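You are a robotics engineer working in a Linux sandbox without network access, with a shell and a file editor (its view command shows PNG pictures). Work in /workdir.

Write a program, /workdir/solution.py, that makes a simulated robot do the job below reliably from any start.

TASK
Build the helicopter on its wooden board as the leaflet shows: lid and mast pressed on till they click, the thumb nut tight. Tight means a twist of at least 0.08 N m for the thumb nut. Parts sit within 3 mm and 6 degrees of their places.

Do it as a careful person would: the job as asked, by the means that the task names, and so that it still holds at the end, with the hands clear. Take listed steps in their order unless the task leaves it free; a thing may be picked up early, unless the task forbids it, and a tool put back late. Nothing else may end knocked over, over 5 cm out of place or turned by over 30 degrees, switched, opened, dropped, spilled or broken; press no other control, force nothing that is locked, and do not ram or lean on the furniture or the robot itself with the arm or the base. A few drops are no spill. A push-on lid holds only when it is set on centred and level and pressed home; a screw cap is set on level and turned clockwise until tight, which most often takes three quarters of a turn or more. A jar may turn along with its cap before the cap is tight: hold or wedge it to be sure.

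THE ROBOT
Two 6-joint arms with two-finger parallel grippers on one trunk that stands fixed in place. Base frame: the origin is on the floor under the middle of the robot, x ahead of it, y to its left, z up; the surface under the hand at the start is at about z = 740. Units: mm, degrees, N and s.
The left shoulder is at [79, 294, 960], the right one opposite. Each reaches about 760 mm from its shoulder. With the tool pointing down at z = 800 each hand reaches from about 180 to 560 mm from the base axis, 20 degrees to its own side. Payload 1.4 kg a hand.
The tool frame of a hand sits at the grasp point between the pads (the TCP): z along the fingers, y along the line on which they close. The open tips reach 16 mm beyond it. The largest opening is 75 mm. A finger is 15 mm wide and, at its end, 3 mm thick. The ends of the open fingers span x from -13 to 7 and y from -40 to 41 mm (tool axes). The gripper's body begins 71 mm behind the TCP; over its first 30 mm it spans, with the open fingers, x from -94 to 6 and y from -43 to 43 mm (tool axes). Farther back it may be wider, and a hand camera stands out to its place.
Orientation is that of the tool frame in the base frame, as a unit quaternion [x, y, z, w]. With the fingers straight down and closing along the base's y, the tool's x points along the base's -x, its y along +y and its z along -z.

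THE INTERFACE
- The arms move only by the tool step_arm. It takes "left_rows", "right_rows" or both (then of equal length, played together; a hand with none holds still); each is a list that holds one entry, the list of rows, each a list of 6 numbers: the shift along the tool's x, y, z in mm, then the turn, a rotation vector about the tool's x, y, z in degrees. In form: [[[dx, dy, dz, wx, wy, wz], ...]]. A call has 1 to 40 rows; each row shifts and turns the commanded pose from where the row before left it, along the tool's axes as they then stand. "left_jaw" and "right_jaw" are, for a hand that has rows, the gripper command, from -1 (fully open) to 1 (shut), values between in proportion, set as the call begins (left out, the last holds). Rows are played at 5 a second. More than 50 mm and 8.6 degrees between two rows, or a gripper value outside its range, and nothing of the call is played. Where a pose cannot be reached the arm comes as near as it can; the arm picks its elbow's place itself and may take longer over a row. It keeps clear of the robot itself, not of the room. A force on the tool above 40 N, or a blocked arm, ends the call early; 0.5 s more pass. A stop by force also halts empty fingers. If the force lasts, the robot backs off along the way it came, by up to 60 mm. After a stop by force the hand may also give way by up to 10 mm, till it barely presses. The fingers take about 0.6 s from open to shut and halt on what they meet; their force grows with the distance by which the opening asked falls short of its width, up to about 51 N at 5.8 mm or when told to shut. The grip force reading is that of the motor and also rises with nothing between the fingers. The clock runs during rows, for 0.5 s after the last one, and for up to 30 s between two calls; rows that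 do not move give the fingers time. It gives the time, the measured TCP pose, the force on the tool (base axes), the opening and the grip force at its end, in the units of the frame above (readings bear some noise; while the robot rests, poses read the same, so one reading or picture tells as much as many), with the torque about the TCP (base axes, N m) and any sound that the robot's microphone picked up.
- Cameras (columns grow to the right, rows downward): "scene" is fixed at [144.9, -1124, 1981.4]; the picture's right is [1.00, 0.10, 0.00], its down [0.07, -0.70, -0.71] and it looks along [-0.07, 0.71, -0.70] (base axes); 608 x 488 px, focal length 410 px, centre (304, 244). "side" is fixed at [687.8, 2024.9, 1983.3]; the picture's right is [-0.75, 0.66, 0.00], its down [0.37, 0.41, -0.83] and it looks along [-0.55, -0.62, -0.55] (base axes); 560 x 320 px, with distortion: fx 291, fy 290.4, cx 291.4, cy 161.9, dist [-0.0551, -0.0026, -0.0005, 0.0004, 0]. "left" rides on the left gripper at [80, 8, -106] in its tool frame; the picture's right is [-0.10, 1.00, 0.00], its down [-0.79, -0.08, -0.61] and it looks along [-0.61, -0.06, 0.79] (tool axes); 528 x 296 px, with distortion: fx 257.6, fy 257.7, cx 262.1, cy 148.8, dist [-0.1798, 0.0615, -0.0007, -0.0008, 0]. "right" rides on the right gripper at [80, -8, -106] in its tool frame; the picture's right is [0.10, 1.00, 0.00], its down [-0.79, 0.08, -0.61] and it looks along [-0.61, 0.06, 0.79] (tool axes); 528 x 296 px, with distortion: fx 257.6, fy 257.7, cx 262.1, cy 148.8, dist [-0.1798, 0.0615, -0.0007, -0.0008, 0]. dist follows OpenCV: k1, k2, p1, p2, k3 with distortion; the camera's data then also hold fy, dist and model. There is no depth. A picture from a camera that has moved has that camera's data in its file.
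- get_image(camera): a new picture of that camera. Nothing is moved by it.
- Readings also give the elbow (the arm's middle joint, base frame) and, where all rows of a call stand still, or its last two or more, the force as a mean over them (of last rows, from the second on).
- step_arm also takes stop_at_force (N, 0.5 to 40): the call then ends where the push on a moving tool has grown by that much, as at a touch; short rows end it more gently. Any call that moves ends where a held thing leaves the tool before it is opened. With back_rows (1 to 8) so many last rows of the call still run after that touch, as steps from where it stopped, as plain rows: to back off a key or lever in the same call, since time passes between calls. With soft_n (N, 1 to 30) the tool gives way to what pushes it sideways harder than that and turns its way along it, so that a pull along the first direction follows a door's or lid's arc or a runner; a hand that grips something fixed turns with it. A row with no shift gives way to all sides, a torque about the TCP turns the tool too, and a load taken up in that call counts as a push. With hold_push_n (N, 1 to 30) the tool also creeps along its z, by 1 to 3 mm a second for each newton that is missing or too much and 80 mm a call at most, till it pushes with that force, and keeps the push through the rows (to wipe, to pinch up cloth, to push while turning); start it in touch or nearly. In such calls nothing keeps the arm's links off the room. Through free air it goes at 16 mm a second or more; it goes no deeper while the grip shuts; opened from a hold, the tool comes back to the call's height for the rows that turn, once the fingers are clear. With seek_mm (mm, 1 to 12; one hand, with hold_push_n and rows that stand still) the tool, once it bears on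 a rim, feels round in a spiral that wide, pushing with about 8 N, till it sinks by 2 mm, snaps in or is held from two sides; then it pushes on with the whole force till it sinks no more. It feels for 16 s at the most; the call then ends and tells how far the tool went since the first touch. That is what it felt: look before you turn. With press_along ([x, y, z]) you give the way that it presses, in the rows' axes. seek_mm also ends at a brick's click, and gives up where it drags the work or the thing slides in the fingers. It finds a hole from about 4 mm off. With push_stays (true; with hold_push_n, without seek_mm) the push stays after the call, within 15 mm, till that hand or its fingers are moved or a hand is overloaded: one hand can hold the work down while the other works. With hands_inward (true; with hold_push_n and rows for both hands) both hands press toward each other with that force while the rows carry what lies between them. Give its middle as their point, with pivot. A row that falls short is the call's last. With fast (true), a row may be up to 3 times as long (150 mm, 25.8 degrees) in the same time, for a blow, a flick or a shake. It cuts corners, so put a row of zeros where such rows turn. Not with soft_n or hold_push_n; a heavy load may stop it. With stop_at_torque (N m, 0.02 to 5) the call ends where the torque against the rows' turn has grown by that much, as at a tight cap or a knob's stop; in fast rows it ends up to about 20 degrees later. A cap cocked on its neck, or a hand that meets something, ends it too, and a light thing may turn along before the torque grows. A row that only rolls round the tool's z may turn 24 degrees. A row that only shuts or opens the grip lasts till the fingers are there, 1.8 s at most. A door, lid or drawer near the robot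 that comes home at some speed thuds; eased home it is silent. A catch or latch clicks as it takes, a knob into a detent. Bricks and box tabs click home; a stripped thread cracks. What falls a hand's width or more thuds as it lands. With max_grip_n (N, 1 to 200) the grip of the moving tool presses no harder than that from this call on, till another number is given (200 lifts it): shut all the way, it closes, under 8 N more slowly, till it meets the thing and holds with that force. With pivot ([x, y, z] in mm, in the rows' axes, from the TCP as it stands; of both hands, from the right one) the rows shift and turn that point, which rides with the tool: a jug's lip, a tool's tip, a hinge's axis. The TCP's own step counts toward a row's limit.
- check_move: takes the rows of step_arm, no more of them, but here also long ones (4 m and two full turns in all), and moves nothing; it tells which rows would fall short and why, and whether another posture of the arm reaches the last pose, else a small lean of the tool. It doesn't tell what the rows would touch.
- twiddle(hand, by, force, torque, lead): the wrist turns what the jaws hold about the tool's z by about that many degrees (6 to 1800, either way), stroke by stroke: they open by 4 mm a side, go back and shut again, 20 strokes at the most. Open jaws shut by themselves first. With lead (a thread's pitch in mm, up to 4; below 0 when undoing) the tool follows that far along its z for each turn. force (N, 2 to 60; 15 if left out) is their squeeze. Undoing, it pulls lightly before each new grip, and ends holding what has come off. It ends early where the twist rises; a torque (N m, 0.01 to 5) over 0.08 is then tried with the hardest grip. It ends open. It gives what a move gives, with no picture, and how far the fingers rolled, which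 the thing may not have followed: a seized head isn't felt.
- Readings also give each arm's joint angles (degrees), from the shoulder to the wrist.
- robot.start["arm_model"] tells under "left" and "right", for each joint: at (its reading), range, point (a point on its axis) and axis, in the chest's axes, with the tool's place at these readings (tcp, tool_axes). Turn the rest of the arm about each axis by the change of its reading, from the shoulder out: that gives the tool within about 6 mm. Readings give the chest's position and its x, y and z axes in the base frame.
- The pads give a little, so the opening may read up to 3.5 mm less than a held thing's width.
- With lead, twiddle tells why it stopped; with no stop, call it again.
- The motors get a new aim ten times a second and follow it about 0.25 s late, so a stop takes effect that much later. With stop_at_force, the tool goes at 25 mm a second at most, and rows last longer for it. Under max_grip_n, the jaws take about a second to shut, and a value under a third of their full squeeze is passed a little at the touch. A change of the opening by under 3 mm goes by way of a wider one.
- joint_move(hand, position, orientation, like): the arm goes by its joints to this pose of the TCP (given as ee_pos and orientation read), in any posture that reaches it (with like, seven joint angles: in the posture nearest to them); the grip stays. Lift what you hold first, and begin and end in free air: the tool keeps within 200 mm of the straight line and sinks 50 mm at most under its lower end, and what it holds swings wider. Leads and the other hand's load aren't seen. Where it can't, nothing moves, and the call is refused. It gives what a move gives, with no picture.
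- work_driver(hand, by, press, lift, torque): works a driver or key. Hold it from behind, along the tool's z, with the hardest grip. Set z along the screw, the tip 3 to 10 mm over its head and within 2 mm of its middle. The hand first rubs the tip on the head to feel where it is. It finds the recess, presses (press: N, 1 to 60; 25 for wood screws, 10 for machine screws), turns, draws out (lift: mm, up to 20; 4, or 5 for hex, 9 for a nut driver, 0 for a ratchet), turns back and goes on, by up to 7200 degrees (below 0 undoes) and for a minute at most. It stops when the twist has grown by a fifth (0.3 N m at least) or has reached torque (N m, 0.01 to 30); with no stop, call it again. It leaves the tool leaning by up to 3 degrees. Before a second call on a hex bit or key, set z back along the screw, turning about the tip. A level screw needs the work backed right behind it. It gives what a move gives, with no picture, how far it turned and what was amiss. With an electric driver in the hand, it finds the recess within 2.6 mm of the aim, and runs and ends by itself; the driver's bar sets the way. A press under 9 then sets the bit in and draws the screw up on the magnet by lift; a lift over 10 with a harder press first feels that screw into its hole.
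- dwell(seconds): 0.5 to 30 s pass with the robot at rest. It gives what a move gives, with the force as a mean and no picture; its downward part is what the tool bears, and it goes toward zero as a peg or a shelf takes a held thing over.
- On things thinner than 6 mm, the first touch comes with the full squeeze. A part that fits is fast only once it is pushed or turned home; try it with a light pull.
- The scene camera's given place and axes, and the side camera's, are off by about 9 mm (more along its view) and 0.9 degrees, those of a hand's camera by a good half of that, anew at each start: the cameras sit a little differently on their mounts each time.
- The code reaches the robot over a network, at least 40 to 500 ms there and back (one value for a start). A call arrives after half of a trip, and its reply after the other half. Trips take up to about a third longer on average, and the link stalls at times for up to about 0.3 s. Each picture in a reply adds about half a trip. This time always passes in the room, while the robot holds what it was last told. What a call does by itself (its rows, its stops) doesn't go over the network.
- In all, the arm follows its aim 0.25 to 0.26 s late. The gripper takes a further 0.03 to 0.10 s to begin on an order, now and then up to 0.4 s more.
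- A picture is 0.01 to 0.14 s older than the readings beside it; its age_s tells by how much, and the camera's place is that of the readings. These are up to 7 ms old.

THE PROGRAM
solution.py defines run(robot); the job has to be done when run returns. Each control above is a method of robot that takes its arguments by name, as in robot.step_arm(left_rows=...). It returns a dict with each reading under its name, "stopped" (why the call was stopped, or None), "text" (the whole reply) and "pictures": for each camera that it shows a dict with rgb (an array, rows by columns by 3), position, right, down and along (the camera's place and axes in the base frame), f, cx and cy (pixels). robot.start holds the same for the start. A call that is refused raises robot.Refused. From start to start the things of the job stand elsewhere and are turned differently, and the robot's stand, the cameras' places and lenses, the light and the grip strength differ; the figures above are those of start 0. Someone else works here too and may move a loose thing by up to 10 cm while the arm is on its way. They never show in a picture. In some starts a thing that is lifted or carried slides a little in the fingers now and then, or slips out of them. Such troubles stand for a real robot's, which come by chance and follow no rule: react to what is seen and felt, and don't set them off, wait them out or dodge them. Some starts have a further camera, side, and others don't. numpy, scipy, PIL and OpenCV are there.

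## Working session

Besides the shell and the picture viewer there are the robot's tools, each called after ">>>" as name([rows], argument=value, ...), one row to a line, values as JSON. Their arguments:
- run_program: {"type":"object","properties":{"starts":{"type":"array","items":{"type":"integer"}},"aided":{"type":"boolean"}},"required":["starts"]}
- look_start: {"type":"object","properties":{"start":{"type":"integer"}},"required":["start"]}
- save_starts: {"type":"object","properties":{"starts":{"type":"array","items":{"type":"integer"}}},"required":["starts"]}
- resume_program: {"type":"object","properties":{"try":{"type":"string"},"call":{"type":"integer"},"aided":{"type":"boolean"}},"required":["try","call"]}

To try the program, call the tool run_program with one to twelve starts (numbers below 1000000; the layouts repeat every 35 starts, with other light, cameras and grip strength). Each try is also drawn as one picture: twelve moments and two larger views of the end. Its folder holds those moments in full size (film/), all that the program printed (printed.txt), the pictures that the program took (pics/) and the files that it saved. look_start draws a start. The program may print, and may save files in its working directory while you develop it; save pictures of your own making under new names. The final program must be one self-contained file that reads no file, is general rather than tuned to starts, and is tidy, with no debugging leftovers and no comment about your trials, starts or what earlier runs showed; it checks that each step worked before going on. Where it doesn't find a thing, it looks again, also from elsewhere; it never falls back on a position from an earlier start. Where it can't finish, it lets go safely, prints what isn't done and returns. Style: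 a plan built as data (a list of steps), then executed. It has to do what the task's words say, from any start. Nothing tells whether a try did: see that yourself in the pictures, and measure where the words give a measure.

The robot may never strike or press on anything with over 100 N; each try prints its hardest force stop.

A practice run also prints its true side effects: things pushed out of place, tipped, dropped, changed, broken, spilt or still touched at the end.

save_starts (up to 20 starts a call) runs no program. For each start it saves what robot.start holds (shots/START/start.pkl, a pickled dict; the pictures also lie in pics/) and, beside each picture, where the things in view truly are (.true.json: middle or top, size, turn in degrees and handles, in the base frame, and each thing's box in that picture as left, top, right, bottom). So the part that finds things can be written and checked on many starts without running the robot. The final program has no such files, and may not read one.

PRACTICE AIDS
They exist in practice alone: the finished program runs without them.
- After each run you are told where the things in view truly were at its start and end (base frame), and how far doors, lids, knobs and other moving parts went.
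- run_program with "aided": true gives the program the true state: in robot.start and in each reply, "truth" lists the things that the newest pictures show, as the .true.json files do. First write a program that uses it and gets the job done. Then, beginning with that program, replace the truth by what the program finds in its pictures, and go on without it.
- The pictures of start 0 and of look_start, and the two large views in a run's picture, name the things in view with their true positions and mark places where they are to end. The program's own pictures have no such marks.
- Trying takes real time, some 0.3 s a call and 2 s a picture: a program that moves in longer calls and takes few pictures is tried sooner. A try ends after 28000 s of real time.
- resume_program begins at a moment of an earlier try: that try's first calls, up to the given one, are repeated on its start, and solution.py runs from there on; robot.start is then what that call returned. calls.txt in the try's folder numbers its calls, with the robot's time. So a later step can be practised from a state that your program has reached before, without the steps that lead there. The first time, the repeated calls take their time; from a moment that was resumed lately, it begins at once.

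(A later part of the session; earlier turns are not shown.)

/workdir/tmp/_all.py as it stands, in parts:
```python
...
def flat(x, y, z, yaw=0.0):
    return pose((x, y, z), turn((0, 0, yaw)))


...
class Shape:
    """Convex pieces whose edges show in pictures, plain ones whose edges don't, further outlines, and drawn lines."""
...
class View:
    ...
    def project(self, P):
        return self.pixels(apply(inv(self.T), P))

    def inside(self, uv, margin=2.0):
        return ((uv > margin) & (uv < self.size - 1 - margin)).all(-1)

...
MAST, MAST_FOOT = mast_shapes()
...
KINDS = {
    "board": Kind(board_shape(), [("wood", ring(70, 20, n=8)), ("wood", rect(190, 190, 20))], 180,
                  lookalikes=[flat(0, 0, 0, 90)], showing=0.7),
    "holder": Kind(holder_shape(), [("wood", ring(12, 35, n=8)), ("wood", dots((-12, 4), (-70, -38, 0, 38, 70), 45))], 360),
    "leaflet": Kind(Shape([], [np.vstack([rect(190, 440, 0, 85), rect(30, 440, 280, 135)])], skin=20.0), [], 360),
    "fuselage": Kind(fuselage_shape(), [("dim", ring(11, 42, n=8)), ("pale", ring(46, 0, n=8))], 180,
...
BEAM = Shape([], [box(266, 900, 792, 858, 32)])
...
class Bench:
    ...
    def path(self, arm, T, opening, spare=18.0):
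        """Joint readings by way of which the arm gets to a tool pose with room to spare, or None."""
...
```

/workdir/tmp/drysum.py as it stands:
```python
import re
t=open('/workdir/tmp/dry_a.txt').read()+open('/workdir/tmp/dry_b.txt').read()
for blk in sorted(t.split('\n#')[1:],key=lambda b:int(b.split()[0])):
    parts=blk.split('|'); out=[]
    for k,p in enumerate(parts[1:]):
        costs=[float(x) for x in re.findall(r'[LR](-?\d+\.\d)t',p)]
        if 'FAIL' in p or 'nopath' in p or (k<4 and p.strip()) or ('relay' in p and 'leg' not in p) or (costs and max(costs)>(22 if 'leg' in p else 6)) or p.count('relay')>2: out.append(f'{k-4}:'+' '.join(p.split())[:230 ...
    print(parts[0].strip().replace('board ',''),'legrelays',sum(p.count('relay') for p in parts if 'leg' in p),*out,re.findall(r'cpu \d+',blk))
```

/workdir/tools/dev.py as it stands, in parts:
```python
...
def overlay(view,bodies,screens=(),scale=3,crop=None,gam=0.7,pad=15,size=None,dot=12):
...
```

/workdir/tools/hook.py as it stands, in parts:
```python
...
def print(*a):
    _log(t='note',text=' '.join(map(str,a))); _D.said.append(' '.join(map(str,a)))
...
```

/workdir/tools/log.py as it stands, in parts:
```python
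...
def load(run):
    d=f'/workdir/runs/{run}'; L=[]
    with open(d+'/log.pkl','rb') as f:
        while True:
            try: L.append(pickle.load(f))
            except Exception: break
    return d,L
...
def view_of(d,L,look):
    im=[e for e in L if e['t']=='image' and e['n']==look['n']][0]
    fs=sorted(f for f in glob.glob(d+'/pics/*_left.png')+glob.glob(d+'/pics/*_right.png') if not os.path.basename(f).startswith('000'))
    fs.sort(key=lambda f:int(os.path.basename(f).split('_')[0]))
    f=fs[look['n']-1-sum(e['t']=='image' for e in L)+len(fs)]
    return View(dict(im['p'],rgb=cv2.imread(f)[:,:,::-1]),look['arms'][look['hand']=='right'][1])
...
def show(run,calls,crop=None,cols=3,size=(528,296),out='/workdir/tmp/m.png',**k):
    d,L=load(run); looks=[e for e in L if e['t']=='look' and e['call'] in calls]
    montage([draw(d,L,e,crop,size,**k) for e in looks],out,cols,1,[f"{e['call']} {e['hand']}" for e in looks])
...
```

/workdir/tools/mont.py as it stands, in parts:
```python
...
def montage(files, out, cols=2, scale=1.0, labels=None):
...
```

>>> run_program(starts=[74,82,90,94,73,88,91,71,77,84,97,103], aided=true)

```text
start 74: the program did not end by itself; ended at 116 s after 38 calls; force stops 0; side effects: none; picture: runs/020_start74/film.png
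truly, at the start (base frame, mm): fuselage middle [380.0, 156.0, 762.0], turned -62.0 degrees; flight cell middle [377.0, 378.0, 765.0], turned 75.0 degrees; flight cell middle [620.0, 169.0, 765.0], turned 67.0 degrees; landing leg middle [489.0, 220.0, 789.0], turned -180.0 degrees; red rotor middle [636.0, -412.0, 748.0], turned -93.0 degrees; mast spacer middle [450.0, 127.0, 748.0], turned -48.0 degrees; blue rotor middle [533.0, -346.0, 748.0], turned -108.0 degrees; mast spacer middle [400.0, -340.0, 748.0], turned 179.0 degrees; solar panel middle [405.0, -503.0, 748.0], turned 8.0 degrees; fuselage lid middle [348.0, 287.0, 757.0], turned -132.0 degrees; rotor mast middle [405.0, -211.0, 802.0], turned 82.0 degrees; leg holder middle [538.0, 278.0, 787.0], turned -90.0 degrees
truly, at the end (base frame, mm): fuselage middle [380.0, 156.0, 762.0], turned -62.0 degrees; flight cell middle [377.0, 378.0, 765.0], turned 75.0 degrees; landing leg middle [488.0, 334.0, 789.0], turned -180.0 degrees; landing leg middle [488.0, 296.0, 789.0], turned -180.0 degrees; landing leg middle [488.0, 258.0, 789.0], turned -180.0 degrees; landing leg middle [489.0, 220.0, 789.0], turned -180.0 degrees; red rotor middle [636.0, -412.0, 748.0], turned -93.0 degrees; blue rotor middle [533.0, -346.0, 748.0], turned -108.0 degrees; mast spacer middle [400.0, -340.0, 748.0], turned 179.0 degrees; solar panel middle [405.0, -503.0, 748.0], turned 8.0 degrees; fuselage lid middle [348.0, 287.0, 757.0], turned -132.0 degrees; rotor mast middle [405.0, -211.0, 802.0], turned 82.0 degrees; leg holder middle [538.0, 278.0, 787.0], turned -90.0 degrees

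start 82: the program ran to its end; ended at 236 s after 76 calls; force stops 0; side effects: none; picture: runs/020_start82/film.png
truly, at the start (base frame, mm): fuselage middle [337.0, 1.0, 762.0], turned -17.0 degrees; flight cell middle [755.0, 33.0, 765.0], turned 98.0 degrees; flight cell middle [680.0, 153.0, 765.0], turned -110.0 degrees; landing leg middle [488.0, 138.0, 789.0], turned -157.0 degrees; landing leg middle [503.0, 103.0, 789.0], turned -157.0 degrees; landing leg middle [518.0, 68.0, 789.0], turned -157.0 degrees; landing leg middle [533.0, 33.0, 789.0], turned -157.0 degrees; red rotor middle [638.0, -490.0, 748.0], turned -90.0 degrees; mast spacer middle [388.0, -576.0, 748.0], turned -129.0 degrees; blue rotor middle [522.0, -522.0, 748.0], turned -89.0 degrees; mast spacer middle [340.0, -275.0, 748.0], turned 42.0 degrees; solar panel middle [402.0, -408.0, 748.0], turned 96.0 degrees; fuselage lid middle [586.0, 275.0, 757.0], turned -40.0 degrees; rotor mast middle [330.0, -200.0, 802.0], turned -154.0 degrees; thumb nut middle [692.0, -377.0, 747.0], turned -85.0 degrees
truly, at the end (base frame, mm): fuselage middle [515.0, -170.0, 804.0], turned 90.0 degrees; flight cell middle [755.0, 33.0, 765.0], turned 98.0 degrees; flight cell middle [680.0, 153.0, 765.0], turned -110.0 degrees; landing leg middle [488.0, 138.0, 789.0], turned -157.0 degrees; landing leg middle [503.0, 103.0, 789.0], turned -157.0 degrees; landing leg middle [518.0, 68.0, 789.0], turned -157.0 degrees; landing leg middle [533.0, 33.0, 789.0], turned -157.0 degrees; red rotor middle [638.0, -490.0, 748.0], turned -90.0 degrees; mast spacer middle [388.0, -576.0, 748.0], turned -129.0 degrees; blue rotor middle [522.0, -522.0, 748.0], turned -89.0 degrees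; mast spacer middle [340.0, -275.0, 748.0], turned 42.0 degrees; solar panel middle [402.0, -408.0, 748.0], turned 96.0 degrees; fuselage lid middle [586.0, 275.0, 757.0], turned -40.0 degrees; rotor mast middle [330.0, -200.0, 802.0], turned -154.0 degrees; thumb nut middle [692.0, -377.0, 747.0], turned -85.0 degrees; build board middle [515.0, -170.0, 765.0], turned -90.0 degrees
last step [-1] calls 76 pics 33 t 236 cpu 119 troubles 5 held 0 {'snap': 0, 'pop': 0} | Not done: attach the cell, attach the cell, attach the lid, attach the leg, attach the leg, attach the leg, attach the leg, attach the mast, attach the red rotor, attach the spacer, attach the blue rotor, attach the spacer, attach the panel, attach the nut, tighten the nut

start 90: the program did not end by itself; ended at 86 s after 38 calls; force stops 0; side effects: none; picture: runs/020_start90/film.png
truly, at the start (base frame, mm): fuselage middle [412.0, 241.0, 762.0], turned -143.0 degrees; flight cell middle [380.0, 102.0, 765.0], turned 103.0 degrees; flight cell middle [345.0, -39.0, 765.0], turned -124.0 degrees; landing leg middle [508.0, 160.0, 789.0], turned -163.0 degrees; landing leg middle [520.0, 124.0, 789.0], turned -163.0 degrees; landing leg middle [531.0, 87.0, 789.0], turned -163.0 degrees; landing leg middle [542.0, 51.0, 789.0], turned -163.0 degrees; red rotor middle [634.0, -495.0, 748.0], turned -85.0 degrees; blue rotor middle [551.0, -484.0, 748.0], turned -88.0 degrees; mast spacer middle [408.0, -353.0, 748.0], turned 145.0 degrees; solar panel middle [357.0, -549.0, 748.0], turned 4.0 degrees; fuselage lid middle [379.0, 39.0, 757.0], turned 108.0 degrees; rotor mast middle [344.0, -264.0, 802.0], turned -149.0 degrees; thumb nut middle [789.0, -469.0, 747.0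], turned -118.0 degrees; leg holder middle [573.0, 120.0, 787.0], turned -73.0 degrees; build board middle [515.0, -170.0, 765.0], turned -90.0 degrees
truly, at the end (base frame, mm): fuselage middle [412.0, 241.0, 762.0], turned -143.0 degrees; flight cell middle [380.0, 102.0, 765.0], turned 103.0 degrees; flight cell middle [345.0, -39.0, 765.0], turned -124.0 degrees; landing leg middle [508.0, 160.0, 789.0], turned -163.0 degrees; landing leg middle [531.0, 87.0, 789.0], turned -163.0 degrees; red rotor middle [634.0, -495.0, 748.0], turned -85.0 degrees; mast spacer middle [484.0, -642.0, 748.0], turned -131.0 degrees; blue rotor middle [551.0, -484.0, 748.0], turned -88.0 degrees; mast spacer middle [408.0, -353.0, 748.0], turned 145.0 degrees; solar panel middle [357.0, -549.0, 748.0], turned 4.0 degrees; fuselage lid middle [379.0, 39.0, 757.0], turned 108.0 degrees; rotor mast middle [344.0, -264.0, 802.0], turned -149.0 degrees; thumb nut middle [789.0, -469.0, 747.0], turned -118.0 degrees; build board middle [515.0, -170.0, 765.0], turned -90.0 degrees

start 94: the simulator could not run this start; take another

start 73: the program ran to its end; ended at 1833 s after 845 calls; force stops 0; side effects: none; picture: runs/020_start73/film.png
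truly, at the start (base frame, mm): fuselage middle [289.0, 126.0, 762.0], turned 121.0 degrees; flight cell middle [429.0, 354.0, 765.0], turned -84.0 degrees; flight cell middle [310.0, 33.0, 765.0], turned 15.0 degrees; landing leg middle [519.0, 327.0, 789.0], turned -161.0 degrees; landing leg middle [531.0, 290.0, 789.0], turned -161.0 degrees; landing leg middle [543.0, 254.0, 789.0], turned -161.0 degrees; landing leg middle [555.0, 218.0, 789.0], turned -161.0 degrees; red rotor middle [589.0, -345.0, 748.0], turned 86.0 degrees; mast spacer middle [291.0, -39.0, 748.0], turned -90.0 degrees; blue rotor middle [514.0, -363.0, 748.0], turned -87.0 degrees; mast spacer middle [278.0, -232.0, 748.0], turned 59.0 degrees; solar panel middle [388.0, -425.0, 748.0], turned 134.0 degrees; fuselage lid middle [422.0, 209.0, 757.0], turned 9.0 degrees; rotor mast middle [397.0, -235.0, 802.0], turned -77.0 degrees; thumb nut middle [316.0, -130.0, 747.0], turned 46.0 degrees; build board middle [465.0, -20.0, 765.0], turned -90.0 degrees
truly, at the end (base frame, mm): fuselage middle [465.0, -20.0, 804.0], turned 91.0 degrees; flight cell middle [465.0, -8.0, 811.0], turned -89.0 degrees; flight cell middle [465.0, -32.0, 811.0], turned -89.0 degrees; landing leg middle [512.0, 27.0, 809.0], turned 45.0 degrees; landing leg middle [512.0, -67.0, 809.0], turned -46.0 degrees; landing leg middle [418.0, 28.0, 809.0], turned 134.0 degrees; landing leg middle [418.0, -67.0, 809.0], turned -136.0 degrees; red rotor middle [465.0, -20.0, 882.0], turned 106.0 degrees; mast spacer middle [465.0, -20.0, 898.0], turned -73.0 degrees; blue rotor middle [465.0, -20.0, 914.0], turned -144.0 degrees; solar panel middle [465.0, -20.0, 946.0], turned -179.0 degrees; fuselage lid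 middle [465.0, -20.0, 837.0], turned -89.0 degrees; rotor mast middle [465.0, -20.0, 904.0], turned -89.0 degrees; thumb nut middle [465.0, -20.0, 962.0], turned -47.0 degrees; leg holder middle [585.0, 290.0, 787.0], turned -72.0 degrees
last step [15] calls 845 pics 270 t 1833 cpu 223 troubles 1 held 0 {'snap': 3, 'pop': 1} | The helicopter is built.

start 88: the program ran to its end; ended at 1759 s after 858 calls; force stops 0; side effects: none; picture: runs/020_start88/film.png
truly, at the start (base frame, mm): fuselage middle [317.0, 132.0, 762.0], turned -79.0 degrees; flight cell middle [369.0, 237.0, 765.0], turned -161.0 degrees; flight cell middle [395.0, 104.0, 765.0], turned 42.0 degrees; landing leg middle [546.0, 196.0, 789.0], turned 143.0 degrees; landing leg middle [523.0, 166.0, 789.0], turned 143.0 degrees; landing leg middle [500.0, 136.0, 789.0], turned 143.0 degrees; landing leg middle [477.0, 105.0, 789.0], turned 143.0 degrees; red rotor middle [698.0, -432.0, 748.0], turned 98.0 degrees; mast spacer middle [280.0, -1.0, 748.0], turned 71.0 degrees; blue rotor middle [586.0, -416.0, 748.0], turned -78.0 degrees; mast spacer middle [285.0, -313.0, 748.0], turned 143.0 degrees; solar panel middle [410.0, -427.0, 748.0], turned 174.0 degrees; fuselage lid middle [300.0, 300.0, 757.0], turned 162.0 degrees; rotor mast middle [266.0, -183.0, 802.0], turned -148.0 degrees; thumb nut middle [500.0, -371.0, 747.0], turned 69.0 degrees; build board middle [465.0, -120.0, 765.0], turned -90.0 degrees
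truly, at the end (base frame, mm): landing leg middle [512.0, -73.0, 809.0], turned 45.0 degrees; landing leg middle [512.0, -167.0, 809.0], turned -46.0 degrees; landing leg middle [418.0, -167.0, 809.0], turned -135.0 degrees; red rotor middle [464.0, -120.0, 882.0], turned 105.0 degrees; mast spacer middle [465.0, -120.0, 898.0], turned -2.0 degrees; blue rotor middle [465.0, -120.0, 914.0], turned 34.0 degrees; solar panel middle [465.0, -120.0, 946.0], turned 180.0 degrees; fuselage lid middle [465.0, -120.0, 838.0], turned 90.0 degrees; rotor mast middle [465.0, -120.0, 904.0], turned -92.0 degrees; thumb nut middle [465.0, -120.0, 962.0], turned 86.0 degrees
last step [15] calls 858 pics 263 t 1759 cpu 301 troubles 0 held 0 {'snap': 2, 'pop': 0} | The helicopter is built.

start 91: the program ran to its end; ended at 1654 s after 826 calls; force stops 0; side effects: none; picture: runs/020_start91/film.png
truly, at the start (base frame, mm): fuselage middle [283.0, 389.0, 762.0], turned 97.0 degrees; flight cell middle [331.0, 176.0, 765.0], turned 85.0 degrees; flight cell middle [305.0, 231.0, 765.0], turned 140.0 degrees; landing leg middle [478.0, 352.0, 789.0], turned 150.0 degrees; landing leg middle [460.0, 319.0, 789.0], turned 150.0 degrees; landing leg middle [441.0, 286.0, 789.0], turned 150.0 degrees; landing leg middle [422.0, 253.0, 789.0], turned 150.0 degrees; red rotor middle [520.0, -362.0, 748.0], turned -88.0 degrees; mast spacer middle [214.0, -170.0, 748.0], turned -43.0 degrees; blue rotor middle [444.0, -332.0, 748.0], turned -87.0 degrees; mast spacer middle [230.0, 53.0, 748.0], turned 153.0 degrees; solar panel middle [328.0, -262.0, 748.0], turned 132.0 degrees; fuselage lid middle [254.0, 150.0, 757.0], turned -54.0 degrees; rotor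 mast middle [231.0, -65.0, 802.0], turned -124.0 degrees; thumb nut middle [668.0, -361.0, 747.0], turned 48.0 degrees; leg holder middle [493.0, 278.0, 787.0], turned -120.0 degrees
truly, at the end (base frame, mm): fuselage middle [415.0, -20.0, 804.0], turned -89.0 degrees; flight cell middle [415.0, -8.0, 811.0], turned 91.0 degrees; flight cell middle [415.0, -31.0, 811.0], turned 91.0 degrees; landing leg middle [368.0, -67.0, 809.0], turned -135.0 degrees; landing leg middle [368.0, 28.0, 809.0], turned 134.0 degrees; landing leg middle [462.0, -67.0, 809.0], turned -46.0 degrees; landing leg middle [463.0, 27.0, 809.0], turned 44.0 degrees; red rotor middle [415.0, -20.0, 882.0], turned 105.0 degrees; blue rotor middle [415.0, -20.0, 914.0], turned -144.0 degrees; mast spacer middle [415.0, -20.0, 898.0], turned 80.0 degrees; solar panel middle [415.0, -20.0, 946.0], turned 90.0 degrees; fuselage lid middle [415.0, -20.0, 837.0], turned -89.0 degrees; rotor mast middle [415.0, -20.0, 904.0], turned -88.0 degrees; thumb nut middle [415.0, -20.0, 962.0], turned 64.0 degrees; leg holder middle [495.0, 279.0, 787.0], turned -120.0 degrees
last step [15] calls 826 pics 256 t 1654 cpu 238 troubles 1 held 0 {'snap': 3, 'pop': 1} | The helicopter is built.

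start 71: the simulator could not run this start; take another

start 77: the program ran to its end; ended at 1640 s after 808 calls; force stops 0; side effects: none; picture: runs/020_start77/film.png
truly, at the start (base frame, mm): fuselage middle [306.0, 102.0, 762.0], turned -44.0 degrees; flight cell middle [574.0, 16.0, 765.0], turned -46.0 degrees; flight cell middle [574.0, 203.0, 765.0], turned 59.0 degrees; landing leg middle [437.0, 234.0, 789.0], turned -173.0 degrees; landing leg middle [442.0, 196.0, 789.0], turned -173.0 degrees; landing leg middle [447.0, 158.0, 789.0], turned -173.0 degrees; landing leg middle [451.0, 121.0, 789.0], turned -173.0 degrees; red rotor middle [589.0, -250.0, 748.0], turned -88.0 degrees; blue rotor middle [506.0, -405.0, 748.0], turned -94.0 degrees; solar panel middle [357.0, -456.0, 748.0], turned 122.0 degrees; fuselage lid middle [313.0, 384.0, 757.0], turned -129.0 degrees; rotor mast middle [311.0, -240.0, 802.0], turned -56.0 degrees; thumb nut middle [280.0, -328.0, 747.0], turned 1.0 degrees; build board middle [415.0, -70.0, 765.0], turned -90.0 degrees; leg holder middle [493.0, 183.0, 787.0], turned -83.0 degrees; helicopter leaflet middle [732.0, -171.0, 873.0], turned -88.0 degrees
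truly, at the end (base frame, mm): fuselage middle [415.0, -70.0, 804.0], turned -90.0 degrees; landing leg middle [463.0, -24.0, 809.0], turned 44.0 degrees; landing leg middle [462.0, -118.0, 809.0], turned -46.0 degrees; landing leg middle [369.0, -23.0, 809.0], turned 134.0 degrees; landing leg middle [367.0, -117.0, 809.0], turned -136.0 degrees; red rotor middle [415.0, -71.0, 882.0], turned -75.0 degrees; blue rotor middle [415.0, -70.0, 914.0], turned 34.0 degrees; mast spacer middle [415.0, -71.0, 898.0], turned 70.0 degrees; solar panel middle [415.0, -71.0, 946.0], turned 179.0 degrees; fuselage lid middle [415.0, -70.0, 837.0], turned 90.0 degrees; rotor mast middle [415.0, -70.0, 904.0], turned 0.0 degrees; thumb nut middle [415.0, -70.0, 962.0], turned -26.0 degrees; leg holder middle [495.0, 184.0, 787.0], turned -83.0 degrees
last step [15] calls 808 pics 254 t 1640 cpu 245 troubles 0 held 0 {'snap': 3, 'pop': 1} | The helicopter is built.

start 84: the program ran to its end; ended at 1218 s after 416 calls; force stops 2, the hardest at 45 N; side effects: none; picture: runs/020_start84/film.png
truly, at the start (base frame, mm): fuselage middle [387.0, 382.0, 762.0], turned 156.0 degrees; flight cell middle [259.0, 403.0, 765.0], turned -26.0 degrees; flight cell middle [182.0, 221.0, 765.0], turned -28.0 degrees; landing leg middle [457.0, 267.0, 789.0], turned 174.0 degrees; landing leg middle [453.0, 229.0, 789.0], turned 174.0 degrees; landing leg middle [449.0, 191.0, 789.0], turned 174.0 degrees; landing leg middle [445.0, 154.0, 789.0], turned 174.0 degrees; red rotor middle [470.0, -381.0, 748.0], turned -87.0 degrees; mast spacer middle [262.0, -239.0, 748.0], turned 17.0 degrees; blue rotor middle [392.0, -391.0, 748.0], turned 86.0 degrees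; mast spacer middle [536.0, -430.0, 748.0], turned 57.0 degrees; solar panel middle [285.0, -377.0, 748.0], turned -38.0 degrees; fuselage lid middle [304.0, 96.0, 757.0], turned 170.0 degrees; rotor mast middle [179.0, -185.0, 802.0], turned 30.0 degrees; build board middle [365.0, -70.0, 765.0], turned -90.0 degrees; leg holder middle [500.0, 205.0, 787.0], turned -96.0 degrees
truly, at the end (base frame, mm): fuselage middle [365.0, -70.0, 804.0], turned -90.0 degrees; flight cell middle [365.0, -59.0, 811.0], turned -89.0 degrees; flight cell middle [182.0, 221.0, 765.0], turned -28.0 degrees; landing leg middle [457.0, 267.0, 789.0], turned 174.0 degrees; landing leg middle [453.0, 229.0, 789.0], turned 174.0 degrees; landing leg middle [449.0, 191.0, 789.0], turned 174.0 degrees; landing leg middle [445.0, 154.0, 789.0], turned 174.0 degrees; red rotor middle [470.0, -381.0, 748.0], turned -87.0 degrees; mast spacer middle [262.0, -239.0, 748.0], turned 17.0 degrees; blue rotor middle [392.0, -391.0, 748.0], turned 86.0 degrees; mast spacer middle [536.0, -430.0, 748.0], turned 57.0 degrees; solar panel middle [285.0, -377.0, 748.0], turned -38.0 degrees; fuselage lid middle [304.0, 96.0, 757.0], turned 170.0 degrees; rotor mast middle [179.0, -185.0, 802.0], turned 30.0 degrees; thumb nut middle [522.0, -269.0, 747.0], turned 50.0 degrees; leg holder middle [500.0, 205.0, 787.0], turned -96.0 degrees
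last step [-2] calls 416 pics 184 t 1218 cpu 260 troubles 7 held 0 {'snap': 0, 'pop': 0} | Not done: attach the cell, attach the lid, attach the leg, attach the leg, attach the leg, attach the leg, attach the mast, attach the red rotor, attach the spacer, attach the blue rotor, attach the spacer, attach the panel, attach the nut, tighten the nut

start 97: the simulator could not run this start; take another

start 103: the program ran to its end; ended at 1817 s after 807 calls; force stops 0; side effects: none; picture: runs/020_start103/film.png
truly, at the start (base frame, mm): fuselage middle [306.0, 53.0, 762.0], turned 57.0 degrees; flight cell middle [591.0, -23.0, 765.0], turned 72.0 degrees; flight cell middle [380.0, 1.0, 765.0], turned 121.0 degrees; landing leg middle [454.0, 128.0, 789.0], turned -173.0 degrees; landing leg middle [459.0, 91.0, 789.0], turned -173.0 degrees; landing leg middle [464.0, 53.0, 789.0], turned -173.0 degrees; landing leg middle [469.0, 15.0, 789.0], turned -173.0 degrees; red rotor middle [429.0, -447.0, 748.0], turned -98.0 degrees; mast spacer middle [281.0, -299.0, 748.0], turned 147.0 degrees; blue rotor middle [525.0, -452.0, 748.0], turned -99.0 degrees; mast spacer middle [351.0, -454.0, 748.0], turned 131.0 degrees; solar panel middle [304.0, -577.0, 748.0], turned 60.0 degrees; fuselage lid middle [526.0, 263.0, 757.0], turned -107.0 degrees; rotor mast middle [292.0, -187.0, 802.0], turned -102.0 degrees; thumb nut middle [325.0, -361.0, 747.0], turned 42.0 degrees; build board middle [465.0, -170.0, 765.0], turned -90.0 degrees
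truly, at the end (base frame, mm): fuselage middle [465.0, -170.0, 804.0], turned 91.0 degrees; flight cell middle [465.0, -158.0, 811.0], turned 91.0 degrees; flight cell middle [466.0, -182.0, 811.0], turned 91.0 degrees; landing leg middle [513.0, -124.0, 809.0], turned 44.0 degrees; landing leg middle [512.0, -218.0, 809.0], turned -47.0 degrees; landing leg middle [419.0, -122.0, 809.0], turned 133.0 degrees; landing leg middle [417.0, -217.0, 809.0], turned -137.0 degrees; red rotor middle [465.0, -170.0, 882.0], turned 106.0 degrees; mast spacer middle [465.0, -170.0, 898.0], turned -109.0 degrees; blue rotor middle [465.0, -170.0, 914.0], turned -146.0 degrees; solar panel middle [465.0, -170.0, 946.0], turned -180.0 degrees; fuselage lid middle [465.0, -170.0, 837.0], turned 90.0 degrees; rotor mast middle [465.0, -170.0, 904.0], turned -91.0 degrees; thumb nut middle [465.0, -170.0, 962.0], turned 102.0 degrees; build board middle [465.0, -170.0, 765.0], turned -90.0 degrees
last step [15] calls 807 pics 259 t 1816 cpu 278 troubles 1 held 0 {'snap': 3, 'pop': 1} | The helicopter is built.
```

```bash
cd /workdir; ls runs | tail -14; for s in 74 90; do echo == $s; tail -8 runs/020_start$s/printed.txt | cut -c1-200; done; python tmp/drysum.py | cut -c1-260
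```

```text
018_start64
019_start35
020_start103
020_start71
020_start73
020_start74
020_start77
020_start82
020_start84
020_start88
020_start90
020_start91
020_start94
020_start97
== 74
== 90
0 [465. -20.] legrelays 3 ['cpu 49']
0 [465. -20.] legrelays 3 ['cpu 37']
1 [415. -70.] legrelays 2 ['cpu 54']
2 [ 365. -120.] legrelays 2 ['cpu 110']
2 [ 365. -120.] legrelays 2 ['cpu 90']
3 [465. -20.] legrelays 5 -1:R6.8t0>relay[6s] 7:leg L19.2t60@47>relay R12.1t28@93>relay L6.9t78@47>relay ['cpu 54']
4 [515. -20.] legrelays 5 -3:L7.5t0>relay[8s] -1:FAIL no grasp of the nut is within reach 7:leg L19.4t54@47>relay R12.4t28@93>relay L7.2t78@47>relay 14:nut FAIL no grasp of the nut is within reach calls 368 rows 2368 pics 216 cpu 54 ['cpu 54']
4 [515. -20.] legrelays 2 -3:L7.5t0>relay[8s] -1:FAIL no grasp of the nut is within reach 1:cell FAIL no grasp of the cell is within reach 2:cell FAIL no grasp of the cell is within reach []
5 [465. -70.] legrelays 3 ['cpu 59']
6 [465. -70.] legrelays 3 10:spac R6.4t48d6 ['cpu 54']
7 [415. -70.] legrelays 2 ['cpu 49']
8 [415. -20.] legrelays 2 ['cpu 67']
9 [ 365. -170.] legrelays 2 -3:R7.3t8>relay[6s] ['cpu 82']
10 [ 365. -170.] legrelays 2 ['cpu 103']
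11 [415. -20.] legrelays 1 ['cpu 59']
12 [ 515. -170.] legrelays 2 1:cell FAIL no grasp of the cell is within reach 2:cell FAIL no grasp of the cell is within reach 3:lid L5.3t12>relay R0.6t0 ['cpu 59']
13 [465. -70.] legrelays 3 -3:R7.1t0>relay[9s] ['cpu 77']
14 [365. -70.] legrelays 1 ['cpu 74']
15 [ 465. -120.] legrelays 3 ['cpu 49']
16 [415. -70.] legrelays 3 ['cpu 47']
17 [ 465. -120.] legrelays 2 -3:R7.4t4>relay ['cpu 77']
18 [ 465. -120.] legrelays 3 ['cpu 58']
19 [365. -70.] legrelays 1 -3:R7.6t4>relay ['cpu 67']
20 [ 515. -170.] legrelays 2 -1:FAIL no grasp of the nut is within reach 14:nut FAIL no grasp of the nut is within reach calls 336 rows 2248 pics 196 cpu 59 ['cpu 59']
21 [415. -20.] legrelays 1 ['cpu 69']
22 [ 465. -120.] legrelays 3 ['cpu 64']
23 [415. -70.] legrelays 2 ['cpu 85']
24 [ 465. -120.] legrelays 2 -3:FAIL no grasp of the spacer is within reach -1:FAIL no grasp of the nut is within reach 12:spac FAIL no grasp of the spacer is within reach 14:nut FAIL no grasp of the nut is within reach calls 311 rows 2084 pics 183 cpu 38 ['cp
25 [415. -20.] legrelays 1 -1:R6.6t0>relay[8s] ['cpu 64']
26 [465.  30.] legrelays 3 ['cpu 78']
27 [415. -20.] legrelays 1 ['cpu 81']
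28 [ 415. -170.] legrelays 2 ['cpu 73']
29 [515.  30.] legrelays 6 7:leg L18.9t63@47>relay R12.0t168@93>relay L7.1t92@47>relay ['cpu 44']
30 [465. -20.] legrelays 5 7:leg L18.9t63@47>relay R12.0t168@93>relay L7.1t92@47>relay ['cpu 66']
31 [415. -20.] legrelays 1 ['cpu 61']
32 [515. -20.] legrelays 3 ['cpu 41']
33 [ 465. -170.] legrelays 2 3:lid L4.9t4>relay R0.3t0 ['cpu 62']
34 [415. -20.] legrelays 2 ['cpu 84']
```

```bash
cd /workdir; cat tools/notes.py; python tools/notes.py 020 | cut -c1-1200
```

```text
import sys; sys.path.insert(0,'/workdir/tools')
from log import *
for d in sorted(glob.glob(f'/workdir/runs/{sys.argv[1]}*')):
    r=os.path.basename(d); d,L=load(r); out=[]
    for e in L:
        if e['t']=='call' and 'pop' in str(e['r'].get('heard')): out.append(f"{e['call']}pop")
        if e['t']=='call' and 'thud' in str(e['r'].get('heard')): out.append(f"{e['call']}thud")
        if e['t']!='note': continue
        t=e['text']
        if 'held up' in t: out.append(f"{e['call']}{t.split()[1][:4]}^{t.split('held up ')[1].split()[0]}")
        elif t.startswith('Trouble'): out.append(f"{e['call']}[{t[9:75]}]")
        elif 'FAILED' in t or 'click' in t or 'turned' in t: out.append(f"{e['call']} {t[:36]}")
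    print(r,*out)
020_start103 174[the left arm was stopped: row 23 (row 23: the arm would meet the o] 749pop
020_start71
020_start73 425pop 443[the red rotor is not where it was.]
020_start74
020_start77 639pop
020_start82 74[the cell is out of reach.] 74[the cell is out of reach.] 74[the cell is out of reach.] 74[the cell is out of reach.] 74[the cell is out of reach.] 74 1 cell FAILED t=220 pics=33 cpu=118
020_start84 140[the left arm was stopped: stopped in row 6 (left hand): the force ] 144[the left arm was stopped: stopped in row 6 (left hand): the force ] 270[the cell is nowhere to be seen.] 306[the cell is nowhere to be seen.] 342[the cell is nowhere to be seen.] 378[the cell is nowhere to be seen.] 414[the cell is nowhere to be seen.] 414 2 cell FAILED t=1211 pics=184 cpu=26
020_start88
020_start90
020_start91 454[the red rotor does not sit in its place.] 659pop
020_start94
020_start97
```

```bash
cd /workdir; ls -la --time-style=full-iso tmp/dry_*.txt | cut -c30-; pgrep -af fake.py | head -3; free -m; for s in 74 90 94 71 97; do echo == $s; ls -la --time-style=full-iso runs/020_start$s | cut -c24- | head -12; tail -3 runs/020_start$s/calls.txt | cut -c1-200; done
```

```text
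6 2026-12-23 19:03:26.130122250 +0000 tmp/dry_a.txt
4 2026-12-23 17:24:19.061904890 +0000 tmp/dry_b.txt
               total        used        free      shared  buff/cache   available
Mem:            3984         356        3489          13         369        3628
Swap:              0           0           0
== 74

nt    4096 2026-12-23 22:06:04.018522752 +0000 .
nt    4096 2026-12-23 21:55:49.874500306 +0000 ..
nt     737 1970-01-01 00:00:00.000000000 +0000 calls.txt
nt    4096 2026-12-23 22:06:03.782522744 +0000 film
nt 1034551 1970-01-01 00:00:00.000000000 +0000 film.png
nt  217510 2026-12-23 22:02:30.310514942 +0000 log.pkl
nt    4096 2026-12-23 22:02:19.639137042 +0000 pics
nt       0 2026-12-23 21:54:45.336832711 +0000 printed.txt
nt  117845 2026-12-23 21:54:44.763390245 +0000 solution.py
nt 2370827 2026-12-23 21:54:48.021411681 +0000 start.pkl
36 112.3 s step_arm
37 112.6 s get_image
38 115.5 s step_arm
== 90

nt    4096 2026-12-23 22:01:10.906512039 +0000 .
nt    4096 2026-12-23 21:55:49.874500306 +0000 ..
nt     729 1970-01-01 00:00:00.000000000 +0000 calls.txt
nt    4096 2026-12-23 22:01:10.590512028 +0000 film
nt 1099372 1970-01-01 00:00:00.000000000 +0000 film.png
nt  212382 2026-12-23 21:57:53.282504816 +0000 log.pkl
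nt    4096 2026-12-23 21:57:25.014383203 +0000 pics
nt       0 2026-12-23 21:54:45.746497962 +0000 printed.txt
nt  117845 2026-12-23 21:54:45.160033331 +0000 solution.py
nt 2370826 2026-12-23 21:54:48.274498054 +0000 start.pkl
36 82.2 s step_arm
37 82.5 s get_image
38 85.7 s step_arm
== 94

nt    4096 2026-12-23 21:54:44.602497920 +0000 .
nt    4096 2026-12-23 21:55:49.874500306 +0000 ..
nt    4096 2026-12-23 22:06:47.618524346 +0000 .link
nt  314174 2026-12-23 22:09:32.082530357 +0000 log.pkl
nt    4096 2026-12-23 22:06:47.614524346 +0000 pics
nt       0 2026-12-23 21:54:42.746497852 +0000 printed.txt
nt  117845 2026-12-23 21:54:42.167099220 +0000 solution.py
nt 2370825 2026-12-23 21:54:44.606489394 +0000 start.pkl
== 71

nt    4096 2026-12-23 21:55:23.726499350 +0000 .
nt    4096 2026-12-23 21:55:49.874500306 +0000 ..
nt    4096 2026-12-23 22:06:34.726523875 +0000 .link
nt  224724 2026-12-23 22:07:01.470524852 +0000 log.pkl
nt    4096 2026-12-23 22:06:29.366523679 +0000 pics
nt       0 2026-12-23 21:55:17.581020069 +0000 printed.txt
nt  117845 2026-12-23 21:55:16.999722073 +0000 solution.py
nt 2370825 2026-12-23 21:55:23.732380852 +0000 start.pkl
== 97

nt    4096 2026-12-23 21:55:59.086500643 +0000 .
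nt    4096 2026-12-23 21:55:49.874500306 +0000 ..
nt    4096 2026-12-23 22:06:02.542522698 +0000 .link
nt  224930 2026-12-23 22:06:47.206524331 +0000 log.pkl
nt    4096 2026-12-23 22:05:58.474522550 +0000 pics
nt       0 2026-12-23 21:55:49.828284817 +0000 printed.txt
nt  117845 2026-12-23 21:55:49.175158956 +0000 solution.py
nt 2370823 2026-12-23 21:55:59.098500643 +0000 start.pkltail: cannot open 'runs/020_start94/calls.txt' for reading: No such file or directory
tail: cannot open 'runs/020_start71/calls.txt' for reading: No such file or directory
tail: cannot open 'runs/020_start97/calls.txt' for reading: No such file or directory
```

```bash
cd /workdir; cat tools/replay.py | head -40; cat tools/state.py | head -30; sed -n 1,25p tools/log.py | cut -c1-220
```

```text
"""A robot that repeats a run's logged replies."""
import sys; sys.path.insert(0,'/workdir/tools')
import dev
from log import *
class End(Exception): pass
class Replay:
    def __init__(s,run):
        s.d,s.L=load(run); s.ev=[e for e in s.L if e['t'] in('call','image')]; s.k=0
        s.fs=sorted((f for f in glob.glob(s.d+'/pics/*_left.png')+glob.glob(s.d+'/pics/*_right.png') if not os.path.basename(f).startswith('000')),key=lambda f:int(os.path.basename(f).split('_')[0]))
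        f=glob.glob(s.d+'/start.pkl')+glob.glob(s.d+'/state*.pkl')
        s.start=pickle.load(open(f[0],'rb'))['start'] if f else start(int(run.split('start')[1]))
    def next(s,t):
        if s.k>=len(s.ev) or s.ev[s.k]['t']!=t: raise End(s.k)
        s.k+=1; return s.ev[s.k-1]
    def step_arm(s,**k): return s.next('call')['r']
    def get_image(s,camera):
        e=s.next('image'); assert e['hand']==camera
        return {'pictures':{camera:dict(e['p'],rgb=cv2.imread(s.fs[e['n']-1])[:,:,::-1])}}
import sys; sys.path.insert(0,'/workdir/tools')
from fake import *
def restore(run,k):
    s=pickle.load(open(f'/workdir/runs/{run}/state{k}.pkl','rb')); r=Fake(s['start']); b=Bench(r)
    fr=b.room.frames; b.room.P=s['P']; b.spread=s['foot']; b.sounds.update(s['sounds'])
    for f,(p,local,d) in zip(fr,s['frames']): f.parent=fr[p] if p>=0 else b.room; f.local=local; vars(f).update(d)
    for a,(aim,o,l,w) in zip(b.arms,s['arms']):
        a.opening=r.w[a.hand]=o; a.command=r.T[a.hand]=a.chain.forward(a.q)
    return r,b
import sys; sys.path.insert(0,'/workdir/tools')
from dev import *
def load(run):
    d=f'/workdir/runs/{run}'; L=[]
    with open(d+'/log.pkl','rb') as f:
        while True:
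            try: L.append(pickle.load(f))
            except Exception: break
    return d,L
def fm(v,p=1): return ' '.join(f'{x:.{p}f}' for x in v)
def view_of(d,L,look):
    im=[e for e in L if e['t']=='image' and e['n']==look['n']][0]
    fs=sorted(f for f in glob.glob(d+'/pics/*_left.png')+glob.glob(d+'/pics/*_right.png') if not os.path.basename(f).startswith('000'))
    fs.sort(key=lambda f:int(os.path.basename(f).split('_')[0]))
    f=fs[look['n']-1-sum(e['t']=='image' for e in L)+len(fs)]
    return View(dict(im['p'],rgb=cv2.imread(f)[:,:,::-1]),look['arms'][look['hand']=='right'][1])
def draw(d,L,look,crop=None,size=(528,296),only=None,gam=0.7,dot=10):
    v=view_of(d,L,look); k=int(look['hand']=='right'); a=look['arms']
    order=look['wanted'][::-1]+[i for i in range(len(look['things'])) if i not in look['wanted']]
    if only: order=only
    B=[(KINDS[look['things'][i][0]].shape,look['things'][i][1]) for i in order if look['things'][i][2]]
    scr=[(*g,1.5) for g in gripper(a[k][0],a[k][2])[:1]+gripper(a[1-k][0],a[1-k][2])]
    return overlay(v,B,scr,crop=crop,size=size,gam=gam,dot=dot,pad=25)
def show(run,calls,crop=None,cols=3,size=(528,296),out='/workdir/tmp/m.png',**k):
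    d,L=load(run); looks=[e for e in L if e['t']=='look' and e['call'] in calls]
```

```bash
cd /workdir; export OMP_NUM_THREADS=1 OPENBLAS_NUM_THREADS=1; python tools/log.py 020_start84 128 160 cn 2>&1 | cut -c1-220 | head -60
```

```text
129 l 5 p 384.6 383.6 786.9 lag -2.4 -1.2 0.0 0.7d F -2 0 1 w 59.7  
131 l 3 p 387.2 383.3 775.2 lag -1.2 -0.5 0.1 0.8d F -2 -0 2 w 59.7  
132 l 2 p 387.9 382.5 769.1 lag -0.4 -1.0 0.1 0.2d F -0 1 2 w 59.7  
133 l 2 p 386.8 383.8 768.3 lag -0.7 -0.4 -0.6 0.5d F -1 -0 0 w 59.7  
134 l 4 p 386.4 383.8 768.1 lag -1.1 -0.4 -0.8 0.4d F 0 -0 2 w 45.4  
135 l 7 p 385.2 383.8 790.8 lag -2.0 -0.6 -2.7 0.5d F 0 0 -2 w 44.8  
136 ## plan fuselage left cost 4.1 drop 0 tilt 8 pad [-7. -0. 28.] relay [305. 327. 740.] cpu 0
137 l 28 p 311.0 330.1 797.7 lag -0.5 -1.1 -1.6 0.7d F 2 -0 -2 w 44.8  
139 l 3 p 309.1 327.4 786.5 lag -2.0 -3.4 3.3 1.2d F 1 0 22 w 44.8  
140 l 6 p 309.2 325.3 786.4 lag -3.1 -6.9 13.4 2.4d F -1 1 19 w 45.1 stopped in row 6 (left hand): the force on the tool passed its limit at 41 N (the readings are from after the stop); the commanded pose is now the meas
140 ## Trouble: the left arm was stopped: stopped in row 6 (left hand): the force on the tool passed its limit at 41 N (the readings are from after the stop); the commanded pose is now the measured one.
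140 ## plan fuselage left cost 4.0 drop 0 tilt 2 pad [-6. -0. 30.] relay [215. 152. 740.] cpu 0
141 l 27 p 224.3 146.1 798.4 lag -4.5 0.5 -4.6 1.1d F -1 2 -1 w 45.1  
143 l 3 p 228.2 144.6 788.8 lag -0.8 -0.1 5.1 0.4d F 0 2 17 w 45.1  
144 l 6 p 227.5 144.5 788.6 lag -2.0 -0.2 15.4 1.4d F 1 1 19 w 45.1 stopped in row 6 (left hand): the force on the tool passed its limit at 45 N (the readings are from after the stop); the commanded pose is now the measu
144 ## Trouble: the left arm was stopped: stopped in row 6 (left hand): the force on the tool passed its limit at 45 N (the readings are from after the stop); the commanded pose is now the measured one.
144 ## plan fuselage left cost 4.0 drop 0 tilt 2 pad [-6. -0. 30.] relay [215. 152. 740.] cpu 0
145 l 3 p 225.1 147.5 796.8 lag -3.9 2.4 -5.9 0.8d F 0 0 -2 w 45.1  
147 l 3 p 228.5 146.0 788.9 lag -0.7 1.1 4.9 0.9d F 0 2 16 w 45.1  
148 l 6 p 223.9 148.4 784.8 lag -5.8 4.2 11.3 2.3d F 3 2 38 w 45.1  
149 l 4 p 227.5 144.8 789.6 lag -2.2 0.6 16.1 1.4d F 0 1 0 w 59.9  
150 l 9 p 226.7 146.9 832.5 lag -0.2 0.4 0.9 0.3d F 0 -1 -1 w 59.9  
151 ## plan fuselage right cost 0.0 drop 0 tilt 0 pad [ 0.  0. 22.] relay None cpu 0
152 l 14 p 295.2 444.9 1002.5 lag 0.6 -0.1 0.9 0.6d F 0 0 -0 w 59.9  
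153 r 24 p 213.3 166.0 828.1 lag 1.4 4.2 4.0 0.6d F -1 -1 1 w 59.7  
155 r 6 p 211.1 160.8 798.0 lag -0.4 2.6 4.3 0.9d F -0 1 0 w 59.7  
157 r 3 p 212.5 161.5 785.2 lag 0.6 2.7 4.3 0.5d F -0 -0 1 w 59.7  
158 r 2 p 212.4 160.9 778.7 lag 1.2 2.0 4.3 0.3d F -0 -1 2 w 59.7  
159 r 2 p 211.2 161.2 777.6 lag 0.7 1.9 3.5 0.1d F -0 -0 3 w 59.7  
160 r 4 p 211.7 161.2 777.6 lag 1.2 1.9 3.5 0.4d F 2 2 3 w 45.4  
```

```bash
cd /workdir; export OMP_NUM_THREADS=1 OPENBLAS_NUM_THREADS=1; sed -n 25,60p tools/log.py | cut -c1-250; python tools/log.py 020_start84 130 148 f 2>&1 | grep -i fuse | cut -c1-200 | head -20; python - <<'EOF'
import sys; sys.path.insert(0,'/workdir/tools')
from log import *
show('020_start84',[131,136,138,142],cols=2)
EOF
```

```text
    d,L=load(run); looks=[e for e in L if e['t']=='look' and e['call'] in calls]
    montage([draw(d,L,e,crop,size,**k) for e in looks],out,cols,1,[f"{e['call']} {e['hand']}" for e in looks])
if __name__=='__main__':
    d,L=load(sys.argv[1]); a,b=int(sys.argv[2]),int(sys.argv[3]); what=sys.argv[4] if len(sys.argv)>4 else 'cfmn'
    ch={h:Chain(pickle.load(open(glob.glob(d+'/state*.pkl')[0],'rb'))['start'],h) for h in('left','right')}
    wanted={(e['n'],i) for e in L if e['t']=='look' for i in e['wanted']}
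    for e in L:
        if not a<=e['call']<=b: continue
        if e['t']=='call' and 'c' in what and e['name']=='step_arm':
            h='left' if 'left_rows' in e['k'] else 'right'; r=e['r']; T=reading(r,h)
            print(e['call'],h[0],len(e['k'][h+'_rows'][0]),'p',fm(T[:3,3]),'lag',fm(T[:3,3]-e['aims'][h][:3,3]),f"{norm(gap(T,e['aims'][h])[3:]):.1f}d",'F',fm(r[h+'_ft_force'],0),'w',r[h+'_gripper_width'],r['stopped'] or '',r.get('heard',''),*[l[:120
        if e['t']=='fit' and ('F' in what or 'f' in what and ((e['n'],e['i']) in wanted or e['ok'] is False)):
            print(f"{e['call']}   {e['hand'][0]} {e['name']}{e['i']} {e['ok']} m{e['match']:.2f} n{e['seen']} s{e['surprise']:.0f} step",fm(e['step']),'sig',fm(e['sigma']))
        if e['t']=='miss' and 'm' in what: print('      miss',fm(e['m']))
        if e['t']=='note' and 'n' in what: print(e['call'],'##',e['text'])
130   l fuselage3 True m0.53 n327 s0 step -0.0 0.2 -0.3 -0.0 -0.1 -0.1 sig 1.0 0.9 0.9 0.3 0.3 0.5
136   l fuselage3 False m0.25 n305 s2 step -0.9 -0.4 0.3 0.1 -0.8 -0.2 sig 1.4 0.9 1.2 0.9 1.5 1.0
136   l fuselage3 True m0.40 n303 s11 step 4.0 -0.1 -8.8 -1.0 5.2 0.0 sig 4.5 1.2 3.2 2.2 8.1 2.2
138   l fuselage3 True m0.41 n303 s6 step -2.8 -0.1 -4.0 -0.6 0.3 0.1 sig 1.4 0.9 1.7 0.8 0.7 0.7
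```

View /workdir/tmp/m.png

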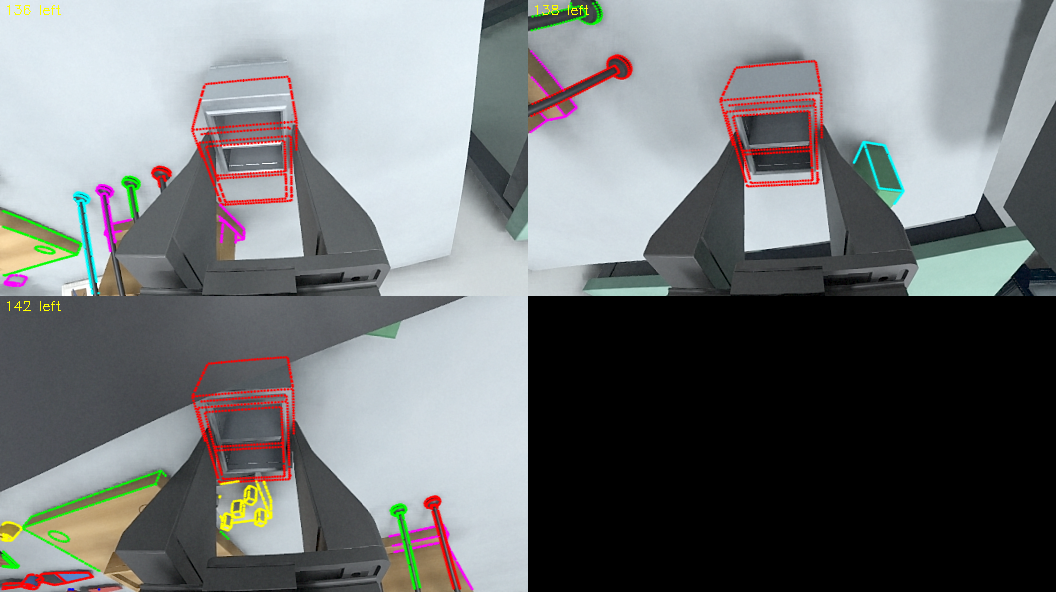

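```bash
cd /workdir; export OMP_NUM_THREADS=1 OPENBLAS_NUM_THREADS=1; cat > tmp/c84.py <<'EOF'
import sys; sys.path.insert(0,'/workdir/tools')
from log import *
d,L=load('020_start84')
print([e['text'] for e in L if e['t']=='note' and 'survey' in e['text']])
print([(e['call'],e['T'][:2,3].round(),round(e['match'],2)) for e in L if e['t']=='accept' and e['name']=='cell'])
ims=[];lab=[]
for look in [e for e in L if e['t']=='look' and e['call']<272]:
    im=[e for e in L if e['t']=='image' and e['n']==look['n']][0]
    t=[t for t in im['truth'] or [] if t['name']=='flight cell' and abs(t['centre'][0]-182)<3]
    if not t or 45<look['call']<225: continue
    v=view_of(d,L,look); uv=v.project(np.array([[182,221,765.]]))[0]
    if not v.inside(uv[None],10)[0]: continue
    x0,y0=np.clip(uv-(80,60),0,v.size-(160,120)).astype(int)
    ims.append(cv2.resize((255*(v.rgb[y0:y0+120,x0:x0+160,::-1]/255)**.7).astype(np.uint8),None,fx=1.6,fy=1.6)); lab.append(f"{look['call']} {look['hand']}")
print(lab); montage(ims[:15],'/workdir/tmp/m.png',5,1,lab[:15])
EOF
python tmp/c84.py
```

```text
['surveyed 110 cpu 118 boar 0.89 hold 0.78 fuse 0.68 lid 0.69 mast 0.00 red  0.69 blue 0.72 pane 0.85 nut 0.81 cell 0.89 spac 0.88 cell 0.00 spac 0.78']
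[(16, array([258., 402.]), np.float64(0.76))]
['16 left', '29 right', '230 right', '234 right', '240 right', '246 left', '256 right', '258 left', '270 left']
```

View /workdir/tmp/m.png

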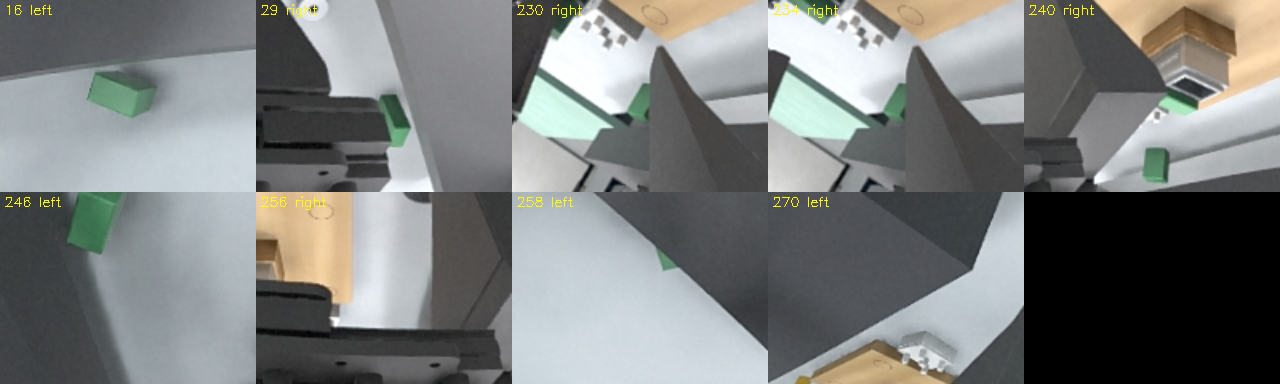

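```bash
cd /workdir; export OMP_NUM_THREADS=1 OPENBLAS_NUM_THREADS=1; cat > tmp/c84b.py <<'EOF'
import sys; sys.path.insert(0,'/workdir/tools')
from log import *
d,L=load('020_start84')
looks=[e for e in L if e['t']=='look' and e['call']<40]; print([(e['call'],e['hand'][0]) for e in looks])
ims=[];lab=[]
B=Shape([BEAM.corners])
for look in looks:
    v=view_of(d,L,look)
    if look['call'] not in (10,12,16,27,29,33): continue
    im=overlay(v,[(B,np.eye(4)),(KINDS['cell'].shape,flat(182,221,740,62)),(MAST,flat(179,-185,740,30))],scale=0.84,dot=8)
    ims.append(im); lab.append(str(look['call']))
montage(ims,'/workdir/tmp/m.png',3,1,lab)
EOF
python tmp/c84b.py
```

```text
[(7, 'l'), (10, 'l'), (12, 'l'), (14, 'l'), (16, 'l'), (18, 'l'), (20, 'l'), (24, 'r'), (27, 'r'), (29, 'r'), (31, 'r'), (33, 'r'), (35, 'r'), (37, 'r')]
```

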